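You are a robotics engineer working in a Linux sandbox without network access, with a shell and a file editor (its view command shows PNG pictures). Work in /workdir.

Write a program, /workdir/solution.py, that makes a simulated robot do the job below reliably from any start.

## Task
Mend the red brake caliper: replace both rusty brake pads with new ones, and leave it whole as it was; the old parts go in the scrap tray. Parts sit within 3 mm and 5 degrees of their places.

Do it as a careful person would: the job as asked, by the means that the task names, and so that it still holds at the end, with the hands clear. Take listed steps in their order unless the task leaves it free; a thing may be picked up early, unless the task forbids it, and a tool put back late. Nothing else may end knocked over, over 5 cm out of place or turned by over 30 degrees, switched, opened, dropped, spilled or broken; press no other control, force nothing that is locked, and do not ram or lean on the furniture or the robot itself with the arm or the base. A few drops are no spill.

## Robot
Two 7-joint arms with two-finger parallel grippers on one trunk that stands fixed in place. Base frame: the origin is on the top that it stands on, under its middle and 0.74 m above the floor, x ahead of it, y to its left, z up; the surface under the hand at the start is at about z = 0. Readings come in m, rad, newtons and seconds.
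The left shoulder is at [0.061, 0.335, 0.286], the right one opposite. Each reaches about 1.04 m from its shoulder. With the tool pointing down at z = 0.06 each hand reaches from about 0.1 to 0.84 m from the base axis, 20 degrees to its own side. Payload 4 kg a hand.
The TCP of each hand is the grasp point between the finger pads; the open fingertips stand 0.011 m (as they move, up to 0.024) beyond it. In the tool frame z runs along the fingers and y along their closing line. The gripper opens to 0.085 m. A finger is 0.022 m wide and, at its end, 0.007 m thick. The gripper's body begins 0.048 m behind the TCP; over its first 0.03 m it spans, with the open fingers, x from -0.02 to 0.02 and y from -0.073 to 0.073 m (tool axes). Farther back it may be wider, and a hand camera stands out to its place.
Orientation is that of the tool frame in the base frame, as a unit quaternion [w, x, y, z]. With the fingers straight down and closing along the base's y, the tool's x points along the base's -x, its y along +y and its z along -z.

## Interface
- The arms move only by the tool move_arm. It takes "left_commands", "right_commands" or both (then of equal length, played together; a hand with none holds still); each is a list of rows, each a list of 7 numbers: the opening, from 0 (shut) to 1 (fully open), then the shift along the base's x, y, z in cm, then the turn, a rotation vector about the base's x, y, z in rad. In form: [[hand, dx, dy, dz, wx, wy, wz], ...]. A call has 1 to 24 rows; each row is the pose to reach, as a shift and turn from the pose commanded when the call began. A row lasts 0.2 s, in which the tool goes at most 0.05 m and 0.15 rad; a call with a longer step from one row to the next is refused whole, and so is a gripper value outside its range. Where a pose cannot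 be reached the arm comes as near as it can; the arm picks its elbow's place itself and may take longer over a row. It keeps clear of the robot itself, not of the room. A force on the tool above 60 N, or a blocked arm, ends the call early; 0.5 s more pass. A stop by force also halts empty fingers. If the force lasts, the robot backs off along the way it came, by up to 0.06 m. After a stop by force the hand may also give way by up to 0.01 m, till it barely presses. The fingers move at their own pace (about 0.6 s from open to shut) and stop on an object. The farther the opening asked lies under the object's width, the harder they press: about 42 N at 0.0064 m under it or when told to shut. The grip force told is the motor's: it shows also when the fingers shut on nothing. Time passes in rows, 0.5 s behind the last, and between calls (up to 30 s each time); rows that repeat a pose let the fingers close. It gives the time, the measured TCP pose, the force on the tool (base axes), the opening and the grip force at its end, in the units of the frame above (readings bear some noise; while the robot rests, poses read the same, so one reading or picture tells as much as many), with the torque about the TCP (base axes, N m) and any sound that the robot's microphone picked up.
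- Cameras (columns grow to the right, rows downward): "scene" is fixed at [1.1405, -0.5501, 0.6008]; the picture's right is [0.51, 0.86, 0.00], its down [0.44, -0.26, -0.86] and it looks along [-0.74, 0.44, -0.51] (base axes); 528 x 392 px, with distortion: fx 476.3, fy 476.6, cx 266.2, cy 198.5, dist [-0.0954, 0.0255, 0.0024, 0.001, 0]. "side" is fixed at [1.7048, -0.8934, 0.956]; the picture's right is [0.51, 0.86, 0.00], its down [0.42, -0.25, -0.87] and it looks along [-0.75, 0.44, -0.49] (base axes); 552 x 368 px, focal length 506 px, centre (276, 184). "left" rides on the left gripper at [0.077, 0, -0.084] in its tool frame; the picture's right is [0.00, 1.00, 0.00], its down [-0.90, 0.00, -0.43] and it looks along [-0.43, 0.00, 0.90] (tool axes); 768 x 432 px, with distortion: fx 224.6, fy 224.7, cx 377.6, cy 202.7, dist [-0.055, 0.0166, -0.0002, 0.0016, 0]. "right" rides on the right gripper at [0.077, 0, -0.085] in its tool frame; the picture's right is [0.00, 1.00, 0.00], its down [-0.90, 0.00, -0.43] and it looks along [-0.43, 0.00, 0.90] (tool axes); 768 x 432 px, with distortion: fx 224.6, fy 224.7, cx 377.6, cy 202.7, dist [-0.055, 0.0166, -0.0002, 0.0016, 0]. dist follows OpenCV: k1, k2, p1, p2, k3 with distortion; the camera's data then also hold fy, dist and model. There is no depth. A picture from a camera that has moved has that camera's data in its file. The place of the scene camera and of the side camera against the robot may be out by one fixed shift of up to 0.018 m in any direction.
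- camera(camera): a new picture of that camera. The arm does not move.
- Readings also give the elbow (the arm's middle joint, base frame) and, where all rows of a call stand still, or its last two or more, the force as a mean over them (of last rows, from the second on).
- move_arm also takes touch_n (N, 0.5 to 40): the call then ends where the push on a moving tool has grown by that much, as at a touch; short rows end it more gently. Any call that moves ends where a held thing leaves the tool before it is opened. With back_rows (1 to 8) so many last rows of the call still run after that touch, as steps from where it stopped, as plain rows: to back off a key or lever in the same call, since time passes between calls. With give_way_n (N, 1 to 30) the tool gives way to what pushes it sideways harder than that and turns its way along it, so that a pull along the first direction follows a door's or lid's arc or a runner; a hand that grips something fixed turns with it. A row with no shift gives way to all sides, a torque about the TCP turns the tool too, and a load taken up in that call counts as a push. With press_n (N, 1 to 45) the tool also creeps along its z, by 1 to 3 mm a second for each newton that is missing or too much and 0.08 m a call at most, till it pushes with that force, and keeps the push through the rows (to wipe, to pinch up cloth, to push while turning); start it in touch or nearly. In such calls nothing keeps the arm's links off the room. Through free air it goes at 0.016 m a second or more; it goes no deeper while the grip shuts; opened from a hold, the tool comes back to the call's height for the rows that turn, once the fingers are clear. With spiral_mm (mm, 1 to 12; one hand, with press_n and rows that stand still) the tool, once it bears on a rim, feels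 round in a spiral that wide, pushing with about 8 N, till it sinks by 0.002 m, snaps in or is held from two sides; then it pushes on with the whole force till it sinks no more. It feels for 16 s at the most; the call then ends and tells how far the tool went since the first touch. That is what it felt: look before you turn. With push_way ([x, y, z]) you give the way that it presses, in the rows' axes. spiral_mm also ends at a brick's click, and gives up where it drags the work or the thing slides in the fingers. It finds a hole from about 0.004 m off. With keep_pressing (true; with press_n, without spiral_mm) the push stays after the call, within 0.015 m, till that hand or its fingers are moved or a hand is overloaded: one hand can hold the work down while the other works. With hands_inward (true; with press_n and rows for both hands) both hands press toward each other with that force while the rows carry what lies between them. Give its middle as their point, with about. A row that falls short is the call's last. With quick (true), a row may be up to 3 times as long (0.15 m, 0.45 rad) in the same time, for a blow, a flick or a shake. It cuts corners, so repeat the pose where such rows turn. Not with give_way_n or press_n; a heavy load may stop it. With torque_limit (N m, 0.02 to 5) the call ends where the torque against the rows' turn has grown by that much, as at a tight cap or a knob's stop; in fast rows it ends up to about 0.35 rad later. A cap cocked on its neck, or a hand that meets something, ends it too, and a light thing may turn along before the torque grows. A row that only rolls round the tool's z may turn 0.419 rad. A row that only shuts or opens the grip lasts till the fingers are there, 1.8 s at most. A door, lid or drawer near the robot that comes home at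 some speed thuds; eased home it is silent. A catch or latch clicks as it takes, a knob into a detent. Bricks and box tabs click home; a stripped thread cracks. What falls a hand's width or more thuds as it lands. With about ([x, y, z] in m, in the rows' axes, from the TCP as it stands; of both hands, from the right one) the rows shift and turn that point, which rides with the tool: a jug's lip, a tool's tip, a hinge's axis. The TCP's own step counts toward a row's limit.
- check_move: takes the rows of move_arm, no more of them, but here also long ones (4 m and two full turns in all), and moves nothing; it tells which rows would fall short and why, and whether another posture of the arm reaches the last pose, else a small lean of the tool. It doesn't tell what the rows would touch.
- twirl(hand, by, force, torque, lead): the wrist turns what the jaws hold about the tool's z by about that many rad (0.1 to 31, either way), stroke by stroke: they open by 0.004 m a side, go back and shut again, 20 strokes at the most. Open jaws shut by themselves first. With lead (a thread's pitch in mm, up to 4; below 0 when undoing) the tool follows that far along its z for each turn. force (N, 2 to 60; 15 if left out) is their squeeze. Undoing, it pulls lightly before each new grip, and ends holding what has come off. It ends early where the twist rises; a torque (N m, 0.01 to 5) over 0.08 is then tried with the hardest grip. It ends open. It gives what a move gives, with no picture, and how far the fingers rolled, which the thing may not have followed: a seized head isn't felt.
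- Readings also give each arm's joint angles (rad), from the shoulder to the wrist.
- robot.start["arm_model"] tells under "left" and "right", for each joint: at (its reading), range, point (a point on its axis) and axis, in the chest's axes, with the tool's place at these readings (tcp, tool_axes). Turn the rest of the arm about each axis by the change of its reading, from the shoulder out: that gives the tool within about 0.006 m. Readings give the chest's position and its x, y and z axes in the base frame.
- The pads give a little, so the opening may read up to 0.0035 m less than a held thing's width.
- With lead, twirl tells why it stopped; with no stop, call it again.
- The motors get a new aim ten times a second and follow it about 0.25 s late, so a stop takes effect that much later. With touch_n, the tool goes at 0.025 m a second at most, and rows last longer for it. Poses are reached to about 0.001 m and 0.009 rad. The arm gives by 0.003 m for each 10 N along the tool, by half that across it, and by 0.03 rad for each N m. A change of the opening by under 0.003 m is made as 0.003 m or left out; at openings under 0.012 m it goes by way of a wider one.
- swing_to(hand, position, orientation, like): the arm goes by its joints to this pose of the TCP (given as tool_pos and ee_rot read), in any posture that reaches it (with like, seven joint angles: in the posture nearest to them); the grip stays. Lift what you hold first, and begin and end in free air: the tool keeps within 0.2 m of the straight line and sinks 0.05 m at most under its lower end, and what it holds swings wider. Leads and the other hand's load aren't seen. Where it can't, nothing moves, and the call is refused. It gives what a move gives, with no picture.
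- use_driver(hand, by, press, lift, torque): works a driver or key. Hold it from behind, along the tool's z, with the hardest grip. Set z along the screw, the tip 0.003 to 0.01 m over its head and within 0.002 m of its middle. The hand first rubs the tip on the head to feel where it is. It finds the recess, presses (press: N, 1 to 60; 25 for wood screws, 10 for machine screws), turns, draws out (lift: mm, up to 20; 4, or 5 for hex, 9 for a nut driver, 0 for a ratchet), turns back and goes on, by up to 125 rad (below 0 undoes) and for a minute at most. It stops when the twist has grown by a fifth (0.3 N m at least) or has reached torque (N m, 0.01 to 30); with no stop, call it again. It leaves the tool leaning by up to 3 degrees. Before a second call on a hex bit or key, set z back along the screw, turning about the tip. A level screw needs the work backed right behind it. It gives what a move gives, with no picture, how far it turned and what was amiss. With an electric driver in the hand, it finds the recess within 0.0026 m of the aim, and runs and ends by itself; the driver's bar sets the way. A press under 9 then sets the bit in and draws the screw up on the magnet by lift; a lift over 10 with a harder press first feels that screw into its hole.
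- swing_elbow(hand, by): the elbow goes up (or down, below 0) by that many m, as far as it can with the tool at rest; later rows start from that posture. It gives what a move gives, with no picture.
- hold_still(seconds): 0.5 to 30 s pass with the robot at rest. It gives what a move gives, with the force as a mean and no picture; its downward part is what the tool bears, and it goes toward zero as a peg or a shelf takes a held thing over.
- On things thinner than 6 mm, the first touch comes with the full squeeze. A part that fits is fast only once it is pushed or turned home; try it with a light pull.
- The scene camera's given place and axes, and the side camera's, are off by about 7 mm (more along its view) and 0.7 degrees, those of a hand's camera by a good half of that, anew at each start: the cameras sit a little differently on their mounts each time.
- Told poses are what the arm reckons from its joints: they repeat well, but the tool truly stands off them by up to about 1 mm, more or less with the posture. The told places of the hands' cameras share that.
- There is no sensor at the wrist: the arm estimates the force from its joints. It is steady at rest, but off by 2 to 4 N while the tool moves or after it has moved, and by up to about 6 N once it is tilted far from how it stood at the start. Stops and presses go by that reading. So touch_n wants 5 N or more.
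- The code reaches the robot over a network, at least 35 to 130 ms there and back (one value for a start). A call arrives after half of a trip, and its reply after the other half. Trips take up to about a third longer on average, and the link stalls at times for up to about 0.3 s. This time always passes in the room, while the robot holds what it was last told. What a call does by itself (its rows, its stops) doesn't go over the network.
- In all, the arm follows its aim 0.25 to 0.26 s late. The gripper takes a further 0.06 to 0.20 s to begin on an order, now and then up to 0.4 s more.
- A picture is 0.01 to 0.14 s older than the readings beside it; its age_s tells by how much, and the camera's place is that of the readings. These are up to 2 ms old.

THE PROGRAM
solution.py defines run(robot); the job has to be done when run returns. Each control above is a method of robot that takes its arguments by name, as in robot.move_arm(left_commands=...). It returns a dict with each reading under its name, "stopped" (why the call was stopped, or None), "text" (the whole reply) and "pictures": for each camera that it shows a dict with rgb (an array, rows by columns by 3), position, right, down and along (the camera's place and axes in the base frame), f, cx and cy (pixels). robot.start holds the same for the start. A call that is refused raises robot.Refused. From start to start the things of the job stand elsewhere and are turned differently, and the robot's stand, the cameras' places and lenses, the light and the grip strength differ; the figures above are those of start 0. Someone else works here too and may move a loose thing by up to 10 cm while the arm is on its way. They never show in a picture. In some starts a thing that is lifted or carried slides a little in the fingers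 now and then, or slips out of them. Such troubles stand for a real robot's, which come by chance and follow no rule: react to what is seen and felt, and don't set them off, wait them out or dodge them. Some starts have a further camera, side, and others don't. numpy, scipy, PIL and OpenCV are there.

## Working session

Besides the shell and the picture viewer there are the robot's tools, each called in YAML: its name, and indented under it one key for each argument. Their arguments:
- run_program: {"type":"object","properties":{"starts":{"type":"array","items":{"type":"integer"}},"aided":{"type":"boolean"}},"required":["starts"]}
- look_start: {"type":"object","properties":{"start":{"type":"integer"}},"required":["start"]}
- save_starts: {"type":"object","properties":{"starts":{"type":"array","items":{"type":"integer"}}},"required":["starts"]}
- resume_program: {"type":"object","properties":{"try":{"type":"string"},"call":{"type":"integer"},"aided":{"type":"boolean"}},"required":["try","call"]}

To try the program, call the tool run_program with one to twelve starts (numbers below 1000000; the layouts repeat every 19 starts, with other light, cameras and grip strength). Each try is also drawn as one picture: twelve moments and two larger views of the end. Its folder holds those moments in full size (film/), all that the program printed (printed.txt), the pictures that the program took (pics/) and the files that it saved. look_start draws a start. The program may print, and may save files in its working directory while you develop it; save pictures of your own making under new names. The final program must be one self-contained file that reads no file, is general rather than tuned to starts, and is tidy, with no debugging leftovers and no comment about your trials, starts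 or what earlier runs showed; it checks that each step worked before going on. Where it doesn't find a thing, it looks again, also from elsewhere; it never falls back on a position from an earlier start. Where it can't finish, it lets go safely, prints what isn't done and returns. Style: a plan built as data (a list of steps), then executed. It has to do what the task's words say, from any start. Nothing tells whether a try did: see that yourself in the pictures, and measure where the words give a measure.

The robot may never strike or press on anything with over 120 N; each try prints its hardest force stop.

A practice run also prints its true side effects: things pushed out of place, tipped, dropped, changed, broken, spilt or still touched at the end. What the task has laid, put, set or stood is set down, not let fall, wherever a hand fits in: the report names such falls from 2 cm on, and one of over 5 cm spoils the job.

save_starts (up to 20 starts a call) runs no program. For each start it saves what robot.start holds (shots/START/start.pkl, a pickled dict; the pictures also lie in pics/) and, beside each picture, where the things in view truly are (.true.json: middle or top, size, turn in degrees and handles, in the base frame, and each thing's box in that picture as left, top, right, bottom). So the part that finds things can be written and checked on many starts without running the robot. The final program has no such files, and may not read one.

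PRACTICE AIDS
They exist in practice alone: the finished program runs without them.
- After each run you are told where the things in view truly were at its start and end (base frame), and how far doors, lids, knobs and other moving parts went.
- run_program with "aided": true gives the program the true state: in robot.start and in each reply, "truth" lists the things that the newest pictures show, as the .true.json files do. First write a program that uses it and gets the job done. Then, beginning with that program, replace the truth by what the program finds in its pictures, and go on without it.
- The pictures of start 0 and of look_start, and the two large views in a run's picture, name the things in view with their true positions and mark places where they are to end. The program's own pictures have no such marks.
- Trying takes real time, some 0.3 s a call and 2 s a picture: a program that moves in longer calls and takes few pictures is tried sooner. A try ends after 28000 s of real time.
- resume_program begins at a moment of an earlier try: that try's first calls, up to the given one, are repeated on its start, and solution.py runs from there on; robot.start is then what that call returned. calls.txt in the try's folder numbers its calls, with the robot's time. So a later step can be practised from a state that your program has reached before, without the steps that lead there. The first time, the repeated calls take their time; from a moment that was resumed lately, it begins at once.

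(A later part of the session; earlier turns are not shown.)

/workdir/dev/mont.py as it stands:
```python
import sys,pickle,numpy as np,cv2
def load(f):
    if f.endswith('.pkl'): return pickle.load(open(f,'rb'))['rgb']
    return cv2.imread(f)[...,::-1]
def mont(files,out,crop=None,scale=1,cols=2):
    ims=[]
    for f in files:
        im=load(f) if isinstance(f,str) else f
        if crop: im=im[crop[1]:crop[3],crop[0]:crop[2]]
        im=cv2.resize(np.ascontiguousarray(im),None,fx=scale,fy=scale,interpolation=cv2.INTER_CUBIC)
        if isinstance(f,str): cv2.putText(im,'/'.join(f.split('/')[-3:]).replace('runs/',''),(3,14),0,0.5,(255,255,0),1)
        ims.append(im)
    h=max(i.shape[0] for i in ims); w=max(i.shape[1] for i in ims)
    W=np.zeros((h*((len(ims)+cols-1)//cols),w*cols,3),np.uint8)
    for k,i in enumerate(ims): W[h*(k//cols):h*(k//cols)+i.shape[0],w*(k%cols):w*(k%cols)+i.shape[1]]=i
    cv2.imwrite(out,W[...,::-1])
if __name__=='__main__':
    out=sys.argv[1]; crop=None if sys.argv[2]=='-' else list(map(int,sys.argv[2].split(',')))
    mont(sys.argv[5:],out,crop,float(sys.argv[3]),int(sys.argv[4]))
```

```bash
cd /workdir; cat src/c_vision.py src/d_arm.py
```

```text
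# --------------------------------------------------------------------------------------- vision

# Redness, blueness and brightness (logarithms, against the bench's wood): middle and tolerance.
PALETTE = {
    "wood": ((0, 0, 0), (0.09, 0.14, 1.2)),
    "red": ((0.85, 0.2, -0.7), (0.5, 0.35, 1.6)),
    "blue": ((-0.7, 0.9, -0.6), (0.45, 0.45, 1.4)),
    "rust": ((0.2, 0.08, -0.75), (0.18, 0.14, 0.9)),
    "gold": ((0.05, -0.55, -0.2), (0.3, 0.36, 1.8)),
    "slate": ((-0.3, 0.4, -0.6), (0.12, 0.13, 1.0)),
    "steel": ((-0.2, 0.29, 0.15), (0.14, 0.17, 1.3)),
    "pale": ((-0.2, 0.27, 0.25), (0.12, 0.15, 0.7)),
    "dark": ((-0.17, 0.26, -1.1), (0.16, 0.18, 1.0)),
}
UNEXPLAINED = 0.4


def tones(rgb):
    red, green, blue = np.moveaxis(np.log(np.maximum(rgb, 0) + 6), -1, 0)
    return np.stack([red - green, blue - green, green], -1)


def likeness(tone, colour):
    middle, tolerance = np.float32(PALETTE[colour])
    return 1 / (1 + (((tone - middle) / tolerance) ** 2).sum(-1) ** 2)


def cast(things, origin, rays):
    """For each ray, the colour of the first solid that it meets and how many ray lengths away."""
    colour, depth = np.full(len(rays), "", "U8"), np.full(len(rays), np.inf)
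    for thing in things:
        start, ways = apply(inv(thing.pose), origin), rays @ thing.pose[:3, :3]
        near = np.flatnonzero(norm(np.cross(ways, thing.middle - start), axis=1) < thing.radius * norm(ways, axis=1))
        for solid in thing.solids if len(near) else ():
            slope = ways[near] @ solid.planes[:, :3].T + 1e-12
            reach = -(solid.planes[:, :3] @ start + solid.planes[:, 3]) / slope
            enter = np.where(slope < 0, reach, -np.inf).max(1)
            hit = (0 < enter) & (enter < np.where(slope > 0, reach, np.inf).min(1)) & (enter < depth[near])
            colour[near[hit]], depth[near[hit]] = solid.colour, enter[hit]
    return colour, depth


class View:
    """One picture without its distortion, with the pose of the camera that took it."""

    def __init__(self, picture, hand=None):
        self.focal = np.array([picture["f"], picture.get("fy", picture["f"])])
        self.centre = np.array([picture["cx"], picture["cy"]])
        self.size = np.array(picture["rgb"].shape[1::-1])
        matrix = np.vstack([np.c_[np.diag(self.focal), self.centre], [0, 0, 1]])
        maps = cv2.initUndistortRectifyMap(matrix, np.array(picture.get("dist", np.zeros(5)), float), None, matrix,
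                                           self.size.tolist(), cv2.CV_32F)
        self.rgb = cv2.remap(picture["rgb"], *maps, cv2.INTER_CUBIC, borderMode=cv2.BORDER_REPLICATE).astype(np.float32)
        axes = Rotation.from_matrix(np.c_[picture["right"], picture["down"], picture["along"]]).as_matrix()
        self.pose = frame(axes, 1000 * np.array(picture["position"]))
        self.fingers = [Thing("hand", hand_shape(hand.width), hand.pose)] if hand else []
        self.tones = tones(cv2.GaussianBlur(self.rgb, (0, 0), 0.6))

    def wood(self):
        """The tone of the bench: the commonest among the warm ones."""
        tone = self.tones[::4, ::4].reshape(-1, 3)
        tone = tone[(tone[:, 0] < 0.45) & (tone[:, 1] > -0.6) & (tone[:, 2] > 4)]
        warmth = tone[:, 0] - tone[:, 1]
        wood = np.median(tone[warmth > np.percentile(warmth, 85)], 0)
        for _ in range(3):
            wood = np.median(tone[likeness(tone - wood, "wood") > 0.5], 0)
        return wood

    def project(self, points):
        """The pixels of points, and their depths."""
        local = apply(inv(self.pose), points)
        return local[..., :2] / np.maximum(local[..., 2:], 1) * self.focal + self.centre, local[..., 2]

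    def shows(self, pixels, border=0):
        return np.all((pixels >= border) & (pixels <= self.size - 1 - border), -1)

    def rays(self, pixels):
        return np.c_[(pixels - self.centre) / self.focal, np.ones(len(pixels))] @ self.pose[:3, :3].T

    def cast(self, things, pixels):
        return cast([*things, *self.fingers], self.pose[:3, 3], self.rays(pixels))

    def outline(self, thing, others):
        """Points on the thing's visible borders between colours: places, pixels and outward normals."""
        found = []
        for solid in thing.solids:
            points = apply(thing.pose, solid.points)
            pixels, depth = self.project(points)
            if not solid.crisp or depth.min() < 20:
                continue
            first = cv2.convexHull(pixels.astype(np.float32), returnPoints=False).ravel()
            second = np.roll(first, -1)
            ways = pixels[second] - pixels[first]
            marks = np.r_[0, np.cumsum(norm(ways, axis=1))]
            spots = np.arange(1, marks[-1], max(2, marks[-1] / 150))
            edge = np.searchsorted(marks, spots) - 1
            share = ((spots - marks[edge]) / np.diff(marks)[edge])[:, None]
            found.append((points[first[edge]] * (1 - share) + points[second[edge]] * share,
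                          ways[edge, ::-1] * [1, -1] / np.diff(marks)[edge, None], np.full(len(edge), solid.colour, "U8")))
        if not found:
            return np.zeros((0, 3)), np.zeros((0, 2)), np.zeros((0, 2))
        points, normals, own = map(np.concatenate, zip(*found))
        pixels, depth = self.project(points)
        probes = pixels + np.array([-2, -0.4, 0.6, 2.5])[:, None, None] * normals
        colour, far = (a.reshape(4, -1) for a in self.cast([thing, *others], probes.reshape(-1, 2)))
        keep = (self.shows(pixels, 8) & (colour[:2] == own).all(0) & (far[1] > depth - 12)
                & ((colour[2:] != own) & (colour[2:] != "hand") & (far[2:] > depth - 3)).all(0))
        return points[keep], pixels[keep], normals[keep]

    def edges(self, pixels, normals, reach):
        """How far along each normal the nearest clear edge lies, and how much it is to be trusted."""
        steps = np.arange(-reach - 1, reach + 1.01, 0.5)
        line = pixels[:, None] + normals[:, None] * steps[:, None]
        profile = sum(cv2.remap(self.rgb, (line + side * normals[:, None, ::-1] * [-1, 1]).astype(np.float32), None,
                                cv2.INTER_CUBIC) for side in (-1, 0, 1)) / 3
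        change = norm(profile[:, 2:] - profile[:, :-2], axis=2)
        before, here, after = change[:, :-2], change[:, 1:-1], change[:, 2:]
        merit = np.minimum(here, 40) * (here >= np.maximum(before, after)) * np.exp(-1.4 * (steps[2:-2] / reach) ** 2)
        best = np.arange(len(pixels)), merit.argmax(1)
        before, here, after = before[best], here[best], after[best]
        return (steps[2:-2][best[1]] + 0.25 * (before - after) / np.minimum(before - 2 * here + after, -1e-6),
                np.minimum(here / 25, 1) * (merit[best] > 3))


def refine(thing, views, others, pivot, spread, lens_spread=(0,) * 6, reaches=(4, 3, 2, 2)):
    """Moves the thing till its outline lies on the pictures' edges.

    It may shift along and turn about the pivot's axes by about spread; with lens_spread, the camera
    moves on its mount too. Gives the share of the outline that lies on edges, and the camera's move.
    """
    scale, total = np.r_[spread, lens_spread].astype(float), np.zeros(12)
    start, cameras, fit = thing.pose, [view.pose for view in views], 0
    for reach in reaches:
        rows = []
        for view in views:
            points, pixels, normals = view.outline(thing, others)
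            if len(points):
                seen, held = apply(inv(view.pose), points), apply(inv(pivot), points)
                slope = normals * view.focal / seen[:, 2:]
                slope = np.c_[slope, -(slope * seen[:, :2]).sum(1) / seen[:, 2]]
                turned = slope @ view.pose[:3, :3].T @ pivot[:3, :3]
                rows.append(np.c_[turned, np.cross(held, turned), -slope, -np.cross(seen, slope),
                                  np.transpose(view.edges(pixels, normals, reach))])
        if not rows:
            break
        rows = np.vstack(rows)
        slopes, offsets, trust, step = rows[:, :12] * scale, rows[:, 12], rows[:, 13], np.zeros(12)
        for _ in range(8):
            weights = trust / (1 + ((offsets - slopes @ step) / max(0.7, reach / 3)) ** 2) ** 2
            step = np.linalg.solve(slopes.T * weights @ slopes + np.eye(12), slopes.T * weights @ offsets - total)
        total += step
        fit = np.mean(trust * (np.abs(offsets - slopes @ step) < 1))
        thing.pose = pivot @ nudge((total * scale)[:6]) @ inv(pivot) @ start
        for view, camera in zip(views, cameras):
            view.pose = camera @ nudge((total * scale)[6:])
    return fit, nudge((total * scale)[6:])


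class Evidence:
    """How much better a thing at some pose explains one view than the scene without it does."""

    def __init__(self, view, thing, others, places, margin, is_free):
        self.view = view
        self.points, self.normals, colours, self.area = thing.skin
        names, self.colours = np.unique(colours, return_inverse=True)
        pixels, depth = view.project(places)
        pad = (thing.radius + margin) * 1.4 * view.focal / np.maximum(depth, 30)[:, None]
        self.low = np.clip((pixels - pad).min(0), 0, view.size - 2).astype(int)
        high = np.clip((pixels + pad).max(0), self.low + 1, view.size).astype(int)
        self.stride = int(np.sqrt(np.prod(high - self.low) / 90000)) + 1
        grid = np.stack(np.meshgrid(*map(np.arange, self.low, high, [self.stride] * 2)), -1)
        tone, pixels = view.tones[grid[..., 1], grid[..., 0]], grid.reshape(-1, 2)
        expected, depth = view.cast(others, pixels)
        rays, origin = view.rays(pixels), view.pose[:3, 3]
        bench = -origin[2] / np.minimum(rays[:, 2], -1e-3)
        if is_free:
            expected[(expected == "") & is_free(origin + rays * bench[:, None])] = "wood"
        expected, self.depth = expected.reshape(grid.shape[:2]), np.minimum(depth, bench).reshape(grid.shape[:2])
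        explained = np.full(expected.shape, 1 if is_free else UNEXPLAINED, np.float32)
        for colour in set(expected.ravel()) & set(PALETTE):
            explained[expected == colour] = np.maximum(likeness(tone[expected == colour], colour), UNEXPLAINED)
        self.match = np.array([likeness(tone, name) for name in names])
        self.gain = self.match - explained

    def weigh(self, poses):
        """For each pose, in pixels: the gain, the area of the right colour, and the area in sight."""
        relative = (inv(self.view.pose) @ poses).astype(np.float32)
        seen = apply(relative, self.points)
        facing = -np.einsum("nij,nij->ni", seen, self.normals @ np.swapaxes(relative[:, :3, :3], 1, 2))
        depth = np.maximum(seen[..., 2], 20)
        cells = np.rint((seen[..., :2] / depth[..., None] * self.view.focal + self.view.centre - self.low) / self.stride)
        column, row = np.moveaxis(np.clip(cells, 0, np.array(self.depth.shape[::-1]) - 1).astype(int), -1, 0)
        visible = (column == cells[..., 0]) & (row == cells[..., 1]) & (depth < self.depth[row, column] + 3)
        area = np.maximum(facing, 0) * visible * self.area * self.view.focal.prod() / depth ** 3
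        return np.stack([(area * self.gain[self.colours, row, column]).sum(1),
                         (area * self.match[self.colours, row, column]).sum(1), area.sum(1)], -1)


def search(thing, views, others, guesses, axes, spread, is_free=None):
    """Moves the thing to the pose near one of the guesses that explains the views best.

    It may shift along and turn about the axes by about spread. Gives the gain for each pixel that the
    thing covers, and the share of those that have the right colour.
    """
    guesses, random = np.array(guesses), np.random.default_rng(0)
    places = apply(guesses, thing.middle[None])[:, 0]
    evidence = [Evidence(view, thing, others, places, 3 * max(spread[:3]), is_free) for view in views]

    def weigh(poses):
        return np.vstack([sum(e.weigh(poses[k:k + 1000]) for e in evidence) for k in range(0, len(poses), 1000)])

    best = guesses[np.argsort(-weigh(guesses)[:, 0])[:24]]
    for round_ in range(12 if np.any(spread) else 0):
        tries = max(30, 160 // len(best))
        steps = random.normal(size=(len(best), tries, 2, 3)) * np.reshape(spread, (2, 3)) * 0.78 ** round_ @ axes.T
        steps[:, 0] = 0
        turns = Rotation.from_rotvec(steps[:, :, 1].reshape(-1, 3)).as_matrix().reshape(len(best), tries, 3, 3)
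        poses = np.repeat(best[:, None], tries, 1)
        poses[..., :3, :3] = turns @ poses[..., :3, :3]
        poses[..., :3, 3] += steps[:, :, 0] + (best[:, None, :3, :3] - poses[..., :3, :3]) @ thing.middle
        gains = weigh(poses.reshape(-1, 4, 4))[:, 0].reshape(len(best), tries)
        order = np.argsort(-gains.max(1))[:max(2, int(len(best) * 0.75))]
        best = poses[order, gains.argmax(1)[order]]
    thing.pose = best[0]
    gain, match, area = weigh(best[:1])[0]
    return gain / (area + 30), match / (area + 30)


# ------------------------------------------------------------------------------------------ arm

class Hand:
    """One arm, moved to absolute poses. Its postures are reckoned with the elbow straight up."""

    WIDE = 85

    def __init__(self, robot, side):
        self.robot, self.side = robot, side
        model = robot.start["arm_model"][side]
        chest = frame(np.transpose(robot.start["chest axes"]), 1000 * np.array(robot.start["chest position"]))
        joints = apply(chest, 1000 * np.array(model["point"] + [model["tcp"]]))
        self.shoulder = np.r_[joints[0, :2], joints[1, 2]]
        self.links = norm(np.diff([self.shoulder, *joints[[3, 5, 7]]], axis=0), axis=1)
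        sense = np.sign(model["axis"][0][2])
        self.senses = np.array([sense, 1, -sense, 1, -sense, 1, -sense])
        self.limits = np.array(model["range"])
        self.note(robot.start)
        self.aim, self.opening = self.pose, min(self.width, self.WIDE)

    def note(self, reply):
        w, x, y, z = reply[self.side + "_ee_rot"]
        self.pose = frame(Rotation.from_quat([x, y, z, w]).as_matrix(), 1000 * np.array(reply[self.side + "_tool_pos"]))
        self.width = 1000 * reply[self.side + "_width"]
        self.force = np.array(reply[self.side + "_force"])
        self.angles = np.array(reply[self.side + "_joint angles"]) * self.senses
        self.stopped, self.text = reply["stopped"], reply["text"]

    def posture(self, poses):
        """The joint angles for one pose or a stack of them, mirrored to be alike for both arms."""
        upper, fore, hand = self.links
        wrist = poses[..., :3, 3] - hand * poses[..., :3, 2] - self.shoulder
        span = np.clip(norm(wrist, axis=-1), upper - fore + 1, upper + fore)
        swing = np.arctan2(wrist[..., 1], wrist[..., 0])
        bend = np.arccos(np.clip((span ** 2 - upper ** 2 - fore ** 2) / (2 * upper * fore), -1, 1))
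        lean = (np.arctan2(norm(wrist[..., :2], axis=-1), wrist[..., 2])
                - np.arctan2(fore * np.sin(bend), upper + fore * np.cos(bend)))
        forearm = Rotation.from_euler("ZY", np.stack([swing, lean + bend], -1)).as_matrix()
        rest = np.swapaxes(forearm, -1, -2) @ poses[..., :3, :3]
        roll = np.arctan2(rest[..., 1, 2], rest[..., 0, 2])
        over = np.abs(roll) > np.pi / 2
        pitch = np.arccos(np.clip(rest[..., 2, 2], -1, 1)) * np.where(over, -1, 1)
        spin = np.arctan2(-rest[..., 2, 1], rest[..., 2, 0])
        return np.stack([swing, lean, 0 * lean, bend, wrap(roll + over * np.pi), pitch, wrap(spin + over * np.pi)], -1)

    def pose_at(self, angles):
        swing, lean, _, bend, roll, pitch, spin = np.degrees(angles)
        upper, fore, hand = self.links
        return (shift(*self.shoulder) @ turn("z", swing) @ turn("y", lean) @ shift(z=upper) @ turn("y", bend)
                @ shift(z=fore) @ turn("z", roll) @ turn("y", pitch) @ turn("z", spin + 180) @ shift(z=hand))

    def strain(self, poses):
        """A cost that grows toward the ends of the joints and is infinite for poses out of reach."""
        angles = self.posture(poses)
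        room = np.minimum(angles - self.limits[:, 0], self.limits[:, 1] - angles) - [1.1, 0.2, 0, 0, 0, 0.1, 0.12]
        room[..., 3] = np.minimum(angles[..., 3] - 0.25, self.limits[3, 1] - 0.05 - angles[..., 3])
        cost = (np.clip(1 - room / [0.3, 0.3, 0.3, 0.2, 0.3, 0.3, 0.5], 0, 1) ** 2).sum(-1)
        return np.where(room.min(-1) > 0, cost, np.inf)

    def sweep(self, goal):
        """The poses on the way to the goal when all joints turn evenly."""
        start, end = self.posture(self.aim), self.posture(goal)
        laps = (self.angles[4] + self.angles[6] - start[4] - start[6]) / (2 * np.pi)
        start[6] += 2 * np.pi * np.round(laps)
        count = int(np.abs(end - start).sum() / 0.12) + 1
        return [self.pose_at(start + (end - start) * k / count) for k in range(count)] + [goal]

    def play(self, poses, **options):
        """Runs one row to each pose and tells whether that went without a stop."""
        for first in range(0, len(poses), 20):
            part = poses[first:first + 20]
            rows = [[self.opening / self.WIDE, *(gap(self.aim, pose) / [10, 10, 10, 1, 1, 1]).tolist()] for pose in part]
            self.note(self.robot.move_arm(**{self.side + "_commands": rows}, **options))
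            self.aim = self.pose if self.stopped or "out of reach" in self.text else part[-1]
            if self.aim is not part[-1]:
                return False
        return True

    def move(self, *goals, pace=35, **options):
        """Goes straight from goal to goal, by at most pace a row."""
        rows = []
        for start, goal in zip((self.aim, *goals), goals):
            step = gap(start, goal)
            count = int(np.ceil(max(norm(step[:3]) / pace, norm(step[3:]) / 0.13)))
            rows += [blend(start, goal, k / count) for k in range(1, count + 1)]
        return self.play(rows or [self.aim], **options)

    def settle(self, goal):
        """In free air, takes out what is left of the miss."""
        for _ in range(3):
            miss = gap(self.pose, goal)
            if norm(miss[:3]) < 0.6 and norm(miss[3:]) < 0.008:
                break
            self.aim = self.pose
            self.move(goal)

    def jaws(self, opening):
        self.opening = float(np.clip(opening, 0, self.WIDE))
        self.play([self.aim])

    def swing(self, goal):
        """Goes to the goal by the joints, ending with the elbow up; tells whether it could."""
        x, y, z, w = Rotation.from_matrix(goal[:3, :3]).as_quat().tolist()
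        try:
            self.note(self.robot.swing_to(hand=self.side, position=(goal[:3, 3] / 1000).tolist(), orientation=[w, x, y, z],
                                          like=(self.posture(goal) * self.senses).tolist()))
        except self.robot.Refused:
            return False
        self.aim = self.pose
        return not self.stopped
```

```bash
cd /workdir; cat src/e_bench.py dev/lib.py /tmp/t.py
```

```text
# ---------------------------------------------------------------------------------------- bench

class Bench:
    """What stands where. Whatever is neither bare wood nor a known thing counts as a steep hill."""

    CELL, HALF, HILL = 5, 1100, 300

    def __init__(self):
        line = np.arange(-self.HALF, self.HALF, self.CELL, float)
        self.grid = np.stack(np.meshgrid(line, line, [0], indexing="ij"), -1)[:, :, 0]
        self.wood = self.free = np.zeros(self.grid.shape[:2], bool)
        self.hills = np.full(self.free.shape, self.HILL)
        self.level, self.things = 0, []

    def cells(self, points):
        cells = np.clip(np.rint((points[..., :2] + self.HALF) / self.CELL), 0, len(self.grid) - 1).astype(int)
        return cells[..., 0], cells[..., 1]

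    def others(self, *things):
        return [thing for thing in self.things if thing.pose is not None and thing not in things]

    def is_free(self, points):
        return self.free[self.cells(points)]

    def distance(self, mask):
        """For each cell of the mask, how far it is to the nearest cell outside it."""
        return cv2.distanceTransform(mask.astype(np.uint8), cv2.DIST_L2, 5) * self.CELL

    def footprints(self, things):
        mask = np.zeros(self.free.shape, np.uint8)
        for thing in things:
            cells = np.int32(self.cells(apply(thing.pose, thing.corners))[::-1]).T
            cv2.fillConvexPoly(mask, cv2.convexHull(np.ascontiguousarray(cells)), 1)
        return mask > 0

    def learn(self, views):
        """Marks as free the bench that the views show, and the bench under the known things."""
        for view in views:
            pixels, depth = view.project(self.grid)
            near = view.shows(pixels) & (depth > 0) & (norm(self.grid - view.pose[:3, 3], axis=-1) < 2.5 * view.pose[2, 3])
            column, row = np.rint(pixels[near]).astype(int).T
            wood = np.zeros(self.free.shape, np.uint8)
            wood[near] = likeness(view.tones[row, column], "wood") > 0.5
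            self.wood = self.wood | (cv2.morphologyEx(wood, cv2.MORPH_OPEN, np.ones((3, 3))) > 0)
        known = self.distance(~self.footprints(self.others())) < 15
        self.free = cv2.morphologyEx((self.free | self.wood | known).astype(np.uint8), cv2.MORPH_CLOSE, np.ones((5, 5))) > 0
        self.hills = np.minimum(4 * self.distance(~self.free), self.HILL)

    def gaps(self, thing, count=40):
        """Poses at which the thing's footprint would fill a gap in the wood."""
        covered, found = np.float32(~(self.wood | self.footprints(self.others()))), []
        half, near = thing.corners[:, :2].max(0), self.grid[len(self.grid) // 2 - 30:][:61, len(self.grid) // 2 - 30:][:, :61]
        for yaw in range(0, 180, 10):
            beyond = (np.abs(apply(turn("z", -yaw), near)[..., :2]) - half).max(-1)
            inside, around = beyond < -5, (beyond > 10) & (beyond < 30)
            merit = cv2.filter2D(covered, -1, inside / inside.sum() - around / around.sum())
            found += [(merit.flat[k], shift(*self.grid.reshape(-1, 3)[k]) @ turn("z", yaw))
                      for k in np.argsort(-merit, None)[:count]]
        return [pose for _, pose in sorted(found, key=lambda entry: -entry[0])[:count]]

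    def clearance(self, points, things, far=30):
        """How far each point is from the bench and the things, up to far; negative inside them."""
        flat = points.reshape(-1, 3)
        room = np.minimum(flat[:, 2] - self.level - self.hills[self.cells(flat)], far)
        for thing in things:
            local = apply(inv(thing.pose), flat)
            near = np.flatnonzero(np.all((local > thing.corners.min(0) - far) & (local < thing.corners.max(0) + far), 1))
            for solid in thing.solids if len(near) else ():
                room[near] = np.minimum(room[near], (local[near] @ solid.planes[:, :3].T + solid.planes[:, 3]).max(1))
        return room.reshape(points.shape[:-1])

    def spots(self, part, rest, near):
        """Poses in which the part would rest well clear of everything, and a cost for each."""
        room = np.minimum(self.distance(self.free) - 25, self.distance(~self.footprints(self.others(part))))
        places = self.grid[::4, ::4][room[::4, ::4] > 30] + [0, 0, self.level]
        places = places[np.argsort(norm(places - near, axis=1))[:300]]
        turns = np.array([turn("z", yaw) @ rest for yaw in range(0, 360, 30)])
        poses = (np.array([shift(*place) for place in places]).reshape(-1, 1, 4, 4) @ turns).reshape(-1, 4, 4)
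        least = room[self.cells(apply(poses, part.hull))].min(1)
        costs = norm(poses[:, :2, 3] - near[:2], axis=1) / 150 + np.clip(50 - least, 0, None) / 20
        return poses[least > 18], costs[least > 18]


# ---------------------------------------------------------------------------------------- parts

# The tool's pose in the part's frame, the part's width there, the opening to come with, how far the
# hand may stay above that pose, a cost, and whether the part can be put into the caliper like that.
Grip = namedtuple("Grip", "pose width opening rise cost exact")


class Part(Thing):
    """A loose thing with its ways to be held and to lie, the handiest one first."""

    def __init__(self, name, solids, grips, lies, twins=(np.eye(4),)):
        super().__init__(name, solids)
        self.twins, self.seat = twins, None
        self.grips = [grip._replace(pose=twin @ grip.pose) for grip in grips for twin in twins]
        self.rests = [shift(*-apply(lie, self.middle)[:2], -apply(lie, self.corners)[:, 2].min()) @ lie for lie in lies]
        self.hull = np.vstack([self.skin[0][::12], self.corners[ConvexHull(self.corners).vertices]])

    def off(self, pose):
        """How far the part is from a pose, in millimetres and degrees."""
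        misses = [(norm(apply(pose @ twin, self.middle) - self.centre), np.degrees(norm(gap(pose @ twin, self.pose)[3:])))
                  for twin in self.twins]
        return min(misses, key=sum)

    def is_at(self, pose, millimetres=3, degrees=5):
        return pose is not None and self.pose is not None and all(np.less(self.off(pose), (millimetres, degrees)))


def reach_for(point, lean, yaw, depth):
    """A tool pose that comes down on the point, which ends up depth beyond its centre point."""
    return shift(*point) @ lean @ turn("z", yaw) @ DOWN @ shift(z=-depth)


def make_pad(name, colour, thickness):
    grips = [Grip(reach_for((thickness / 2, 0, 40), turn("x", lean), yaw, 17), thickness, thickness + 11, 3, abs(lean) / 20, True)
             for lean in (0, -10, 10, -20, 20) for yaw in (90, -90)]
    grips += [Grip(reach_for((thickness / 2, side * 22, 28), turn("x", -side * lean), yaw, 12), thickness, thickness + 11, 3, 2, False)
              for side in SIDES for lean in (45, 90, 135) for yaw in (90, -90)]
    grips += [Grip(reach_for((4, 0, 34), turn("y", lean), yaw, 7), 76, Hand.WIDE, 13, 1.5, False)
              for lean in (0, -20, 20, -45, 45, -65, 65, -90, 90, -115, 115, -135, 135) for yaw in (0, 180)]
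    return Part(name, pad_shape(colour, thickness), grips, [np.eye(4), turn("y", 90), turn("y", -90)])


def pin_grips(station, width, opening, cost=0, pitches=(0, -15, 15)):
    return [Grip(reach_for((station, 0, 0), turn("y", pitch), yaw, 17), width, opening, 5, cost + abs(pitch) / 15 + (yaw == 0) / 4, True)
            for pitch in pitches for yaw in (180, 0)]


def make_pin(name):
    grips = pin_grips(3, 6, 21) + pin_grips(45, 11, 26, 1.5) + pin_grips(-20, 6, 21, 3) + pin_grips(20, 6, 21, 3)
    grips += [grip._replace(pose=turn("x", roll) @ grip.pose, cost=grip.cost + 2) for grip in grips for roll in (-25, 25)]
    return Part(name, pin_shape(), grips, [turn("y", -PIN_SLOPE)])


def make_clip(name):
    grips = [Grip(reach_for((0, 0, 8), turn("y", -lean), yaw, 19), 20, 34, 8, cost + (yaw != 0), lean < 50)
             for lean, cost in ((30, 0), (20, 0.6), (45, 0.6), (0, 1), (65, 2), (90, 2), (120, 2)) for yaw in (0, 180)]
    return Part(name, clip_shape(), grips, [turn("y", 90)], (np.eye(4), turn("z", 180)))


def make_spring(name):
    grips = [Grip(reach_for((0, 0, 16), turn("z", yaw) @ turn("y", lean), 0, 18), 14, 26, 3, abs(lean) / 20 + yaw / 180, abs(lean) < 30)
             for yaw in (0, 90) for lean in (0, -20, 20, -45, 45)]
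    return Part(name, spring_shape(), grips, [np.eye(4)], (np.eye(4), turn("z", 180)))


@cache
def hand_points(opening):
    """Points on the fingers, the camera and the wrist, in the tool's frame."""
    solids = hand_shape(opening)
    wrist = [Solid("hand", box((35, 100), both(25), (-112, -68))), Solid("hand", lathe(2, (0, 0), (-80, 42), (-140, 50), (-330, 50))),
             Solid("hand", lathe(2, (0, 0), (-135, 70), (-185, 70)))]
    return np.vstack([*(solid.points for solid in solids + wrist), surface(solids[1::2], 5)[0],
                      surface(solids[::2], 12)[0], surface(wrist, 28)[0]])
import pickle,glob,json,time,sys,os
for _f in sorted(glob.glob('/workdir/src/*.py')): exec(compile(open(_f).read(),_f,'exec'))
np.set_printoptions(precision=2,suppress=True,linewidth=170)
exec(open('/workdir/dev/mont.py').read().split('if __name__')[0])
class H_: pass
def V(f,lens=None,wood=None):
    p=pickle.load(open(f,'rb')); h=H_(); h.pose=frame(p['tR'],1e3*np.array(p['tp'])); h.width=p['width']*1e3
    v=View(p,h); v.truth=p['truth']['things'] if isinstance(p['truth'],dict) else p['truth']; v.tool=h.pose; v.name=f
    if lens is not None: v.pose=v.pose@lens
    v.white=v.wood() if wood is None else wood; v.tones=v.tones-v.white
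    return v
def true_caliper(s):
    s%=19
    return shift(530,135)@turn('z',180) if s in (6,8,9,12,16,18) else shift(165,-70)@turn('z',-90) if s in (1,15) else shift(470,-135)
def seated(C,new=False):
    P=lambda:pad_shape('blue',15) if new else pad_shape('rust',8)
    return [Thing('pad',P(),C@shift(-26,0,40)),Thing('pad',P(),C@shift(26,0,40)@turn('z',180)),Thing('spring',spring_shape(),C@shift(z=84)),
      Thing('pin',pin_shape(),C@shift(2,-27.5,96)),Thing('pin',pin_shape(),C@shift(2,27.5,96)),Thing('clip',clip_shape(),C@shift(-41,0,106))]
def draw(v,things,others=(),crop=None,scale=2,around=None,half=60):
    if around is not None:
        u=np.clip(v.project(around)[0],half,v.size-half).astype(int); crop=(u[0]-half,u[1]-half,u[0]+half,u[1]+half)
    crop=crop or (0,0,*v.size)
    im=cv2.resize(np.clip(v.rgb[crop[1]:crop[3],crop[0]:crop[2]],0,255).astype(np.uint8),None,fx=scale,fy=scale,interpolation=cv2.INTER_CUBIC)
    for t in things:
        for u in v.outline(t,[o for o in [*things,*others] if o is not t])[1]: cv2.circle(im,tuple(np.round(((u-crop[:2]+0.5)*scale-0.5)*4).astype(int).tolist()),2,(0,255,0),-1,shift=2)
    return im
def err(A,B): return gap(B,A)*[1,1,1,57.3,57.3,57.3]
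exec(open('/workdir/dev/lib.py').read())
print(hand_points(20).shape)
L=pickle.load(open('dev/lenses.pkl','rb')); ims=[]
def joined(name,*things): return Thing(name,[Solid(s.colour,apply(t.pose,s.points),crisp=s.crisp) for t in things for s in t.solids])
def upright(views,thing,colour,height,pitch=12,step=15):
    line=np.arange(-1000,1000,pitch); P=np.stack(np.meshgrid(line,line,[height]),-1).reshape(-1,3).astype(float); P=P[(norm(P,axis=1)<1000)&(P[:,0]>-200)]
    votes=np.zeros(len(P))
    for v in views:
        px,d=v.project(P); ok=v.shows(px)&(d>0); c,r=np.rint(px[ok]).astype(int).T
        votes[ok]+=cv2.blur(likeness(v.tones,colour),(9,9))[r,c]
    P=P[np.argsort(-votes)[:200]]
    return [shift(*p[:2])@turn('z',y) for p in P for y in range(0,360,step)]
for s in range(19):
    st=pickle.load(open(f'shots/{s}/start.pkl','rb')); t0=time.time(); o=[]
    class R: start=st
    for keys in (('scene','left','right'),):
        vs=[View(st['pictures'][k],Hand(R,k) if k in('left','right') else None) for k in keys]
        for v in vs: v.tones-=v.wood()
        cal=Thing('c',caliper_shape()); r=search(cal,vs,[],upright(vs,cal,'red',60,step=45),np.eye(3),(12,12,0,0,0,.3)); o+=[np.array(r),err(cal.pose,true_caliper(s))[[0,1,5]].round()]
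    if s in L and s:
        vs=[V(f,L[s]) for f in sorted(glob.glob(f'runs/019_start{s}/o?.pkl'))]; B=Bench(); cal.pose=true_caliper(s); B.things=[cal]
        rack=joined('rack',Thing('r',rack_shape(),np.eye(4)),*[Thing('p',pad_shape('blue',15),shift(x-7.5,0,4)) for x in (-32,32)])
        r=search(rack,vs,[cal],upright(vs,rack,'blue',55,8,30),np.eye(3),(10,10,0,0,0,.2)); f=refine(rack,vs,[cal],rack.pose,(5,5,0,0,0,.1))[0]; o+=[np.r_[r,f],err(rack.pose,cal.pose@shift(-240,-20))[[0,1,5]].round()]
        B.things.append(rack); B.learn(vs); tray=Thing('t',tray_shape()); r=search(tray,vs,B.things,B.gaps(tray),np.eye(3),(4,4,0,0,0,.06)); f=refine(tray,vs,B.things,tray.pose,(5,5,0,0,0,.1),reaches=(6,4,3,2))[0]
        tt=[t for v in vs for t in v.truth if t['name']=='scrap tray'][0]; o+=[np.r_[r,f],err(tray.pose,shift(*1e3*np.array(tt['centre'][:2]))@turn('z',tt['yaw']))[[0,1,5]].round()]
        B.things.append(tray); B.learn(vs)
        if s in (1,15,5,9): ims.append(np.dstack([B.hills*0.8,B.footprints(B.things)*200,B.wood*200]).astype(np.uint8)[440:120:-1,370:70:-1])
    print(s,*o,round(time.time()-t0,1))
mont(ims,'/tmp/a.png',None,1.2,4)
```

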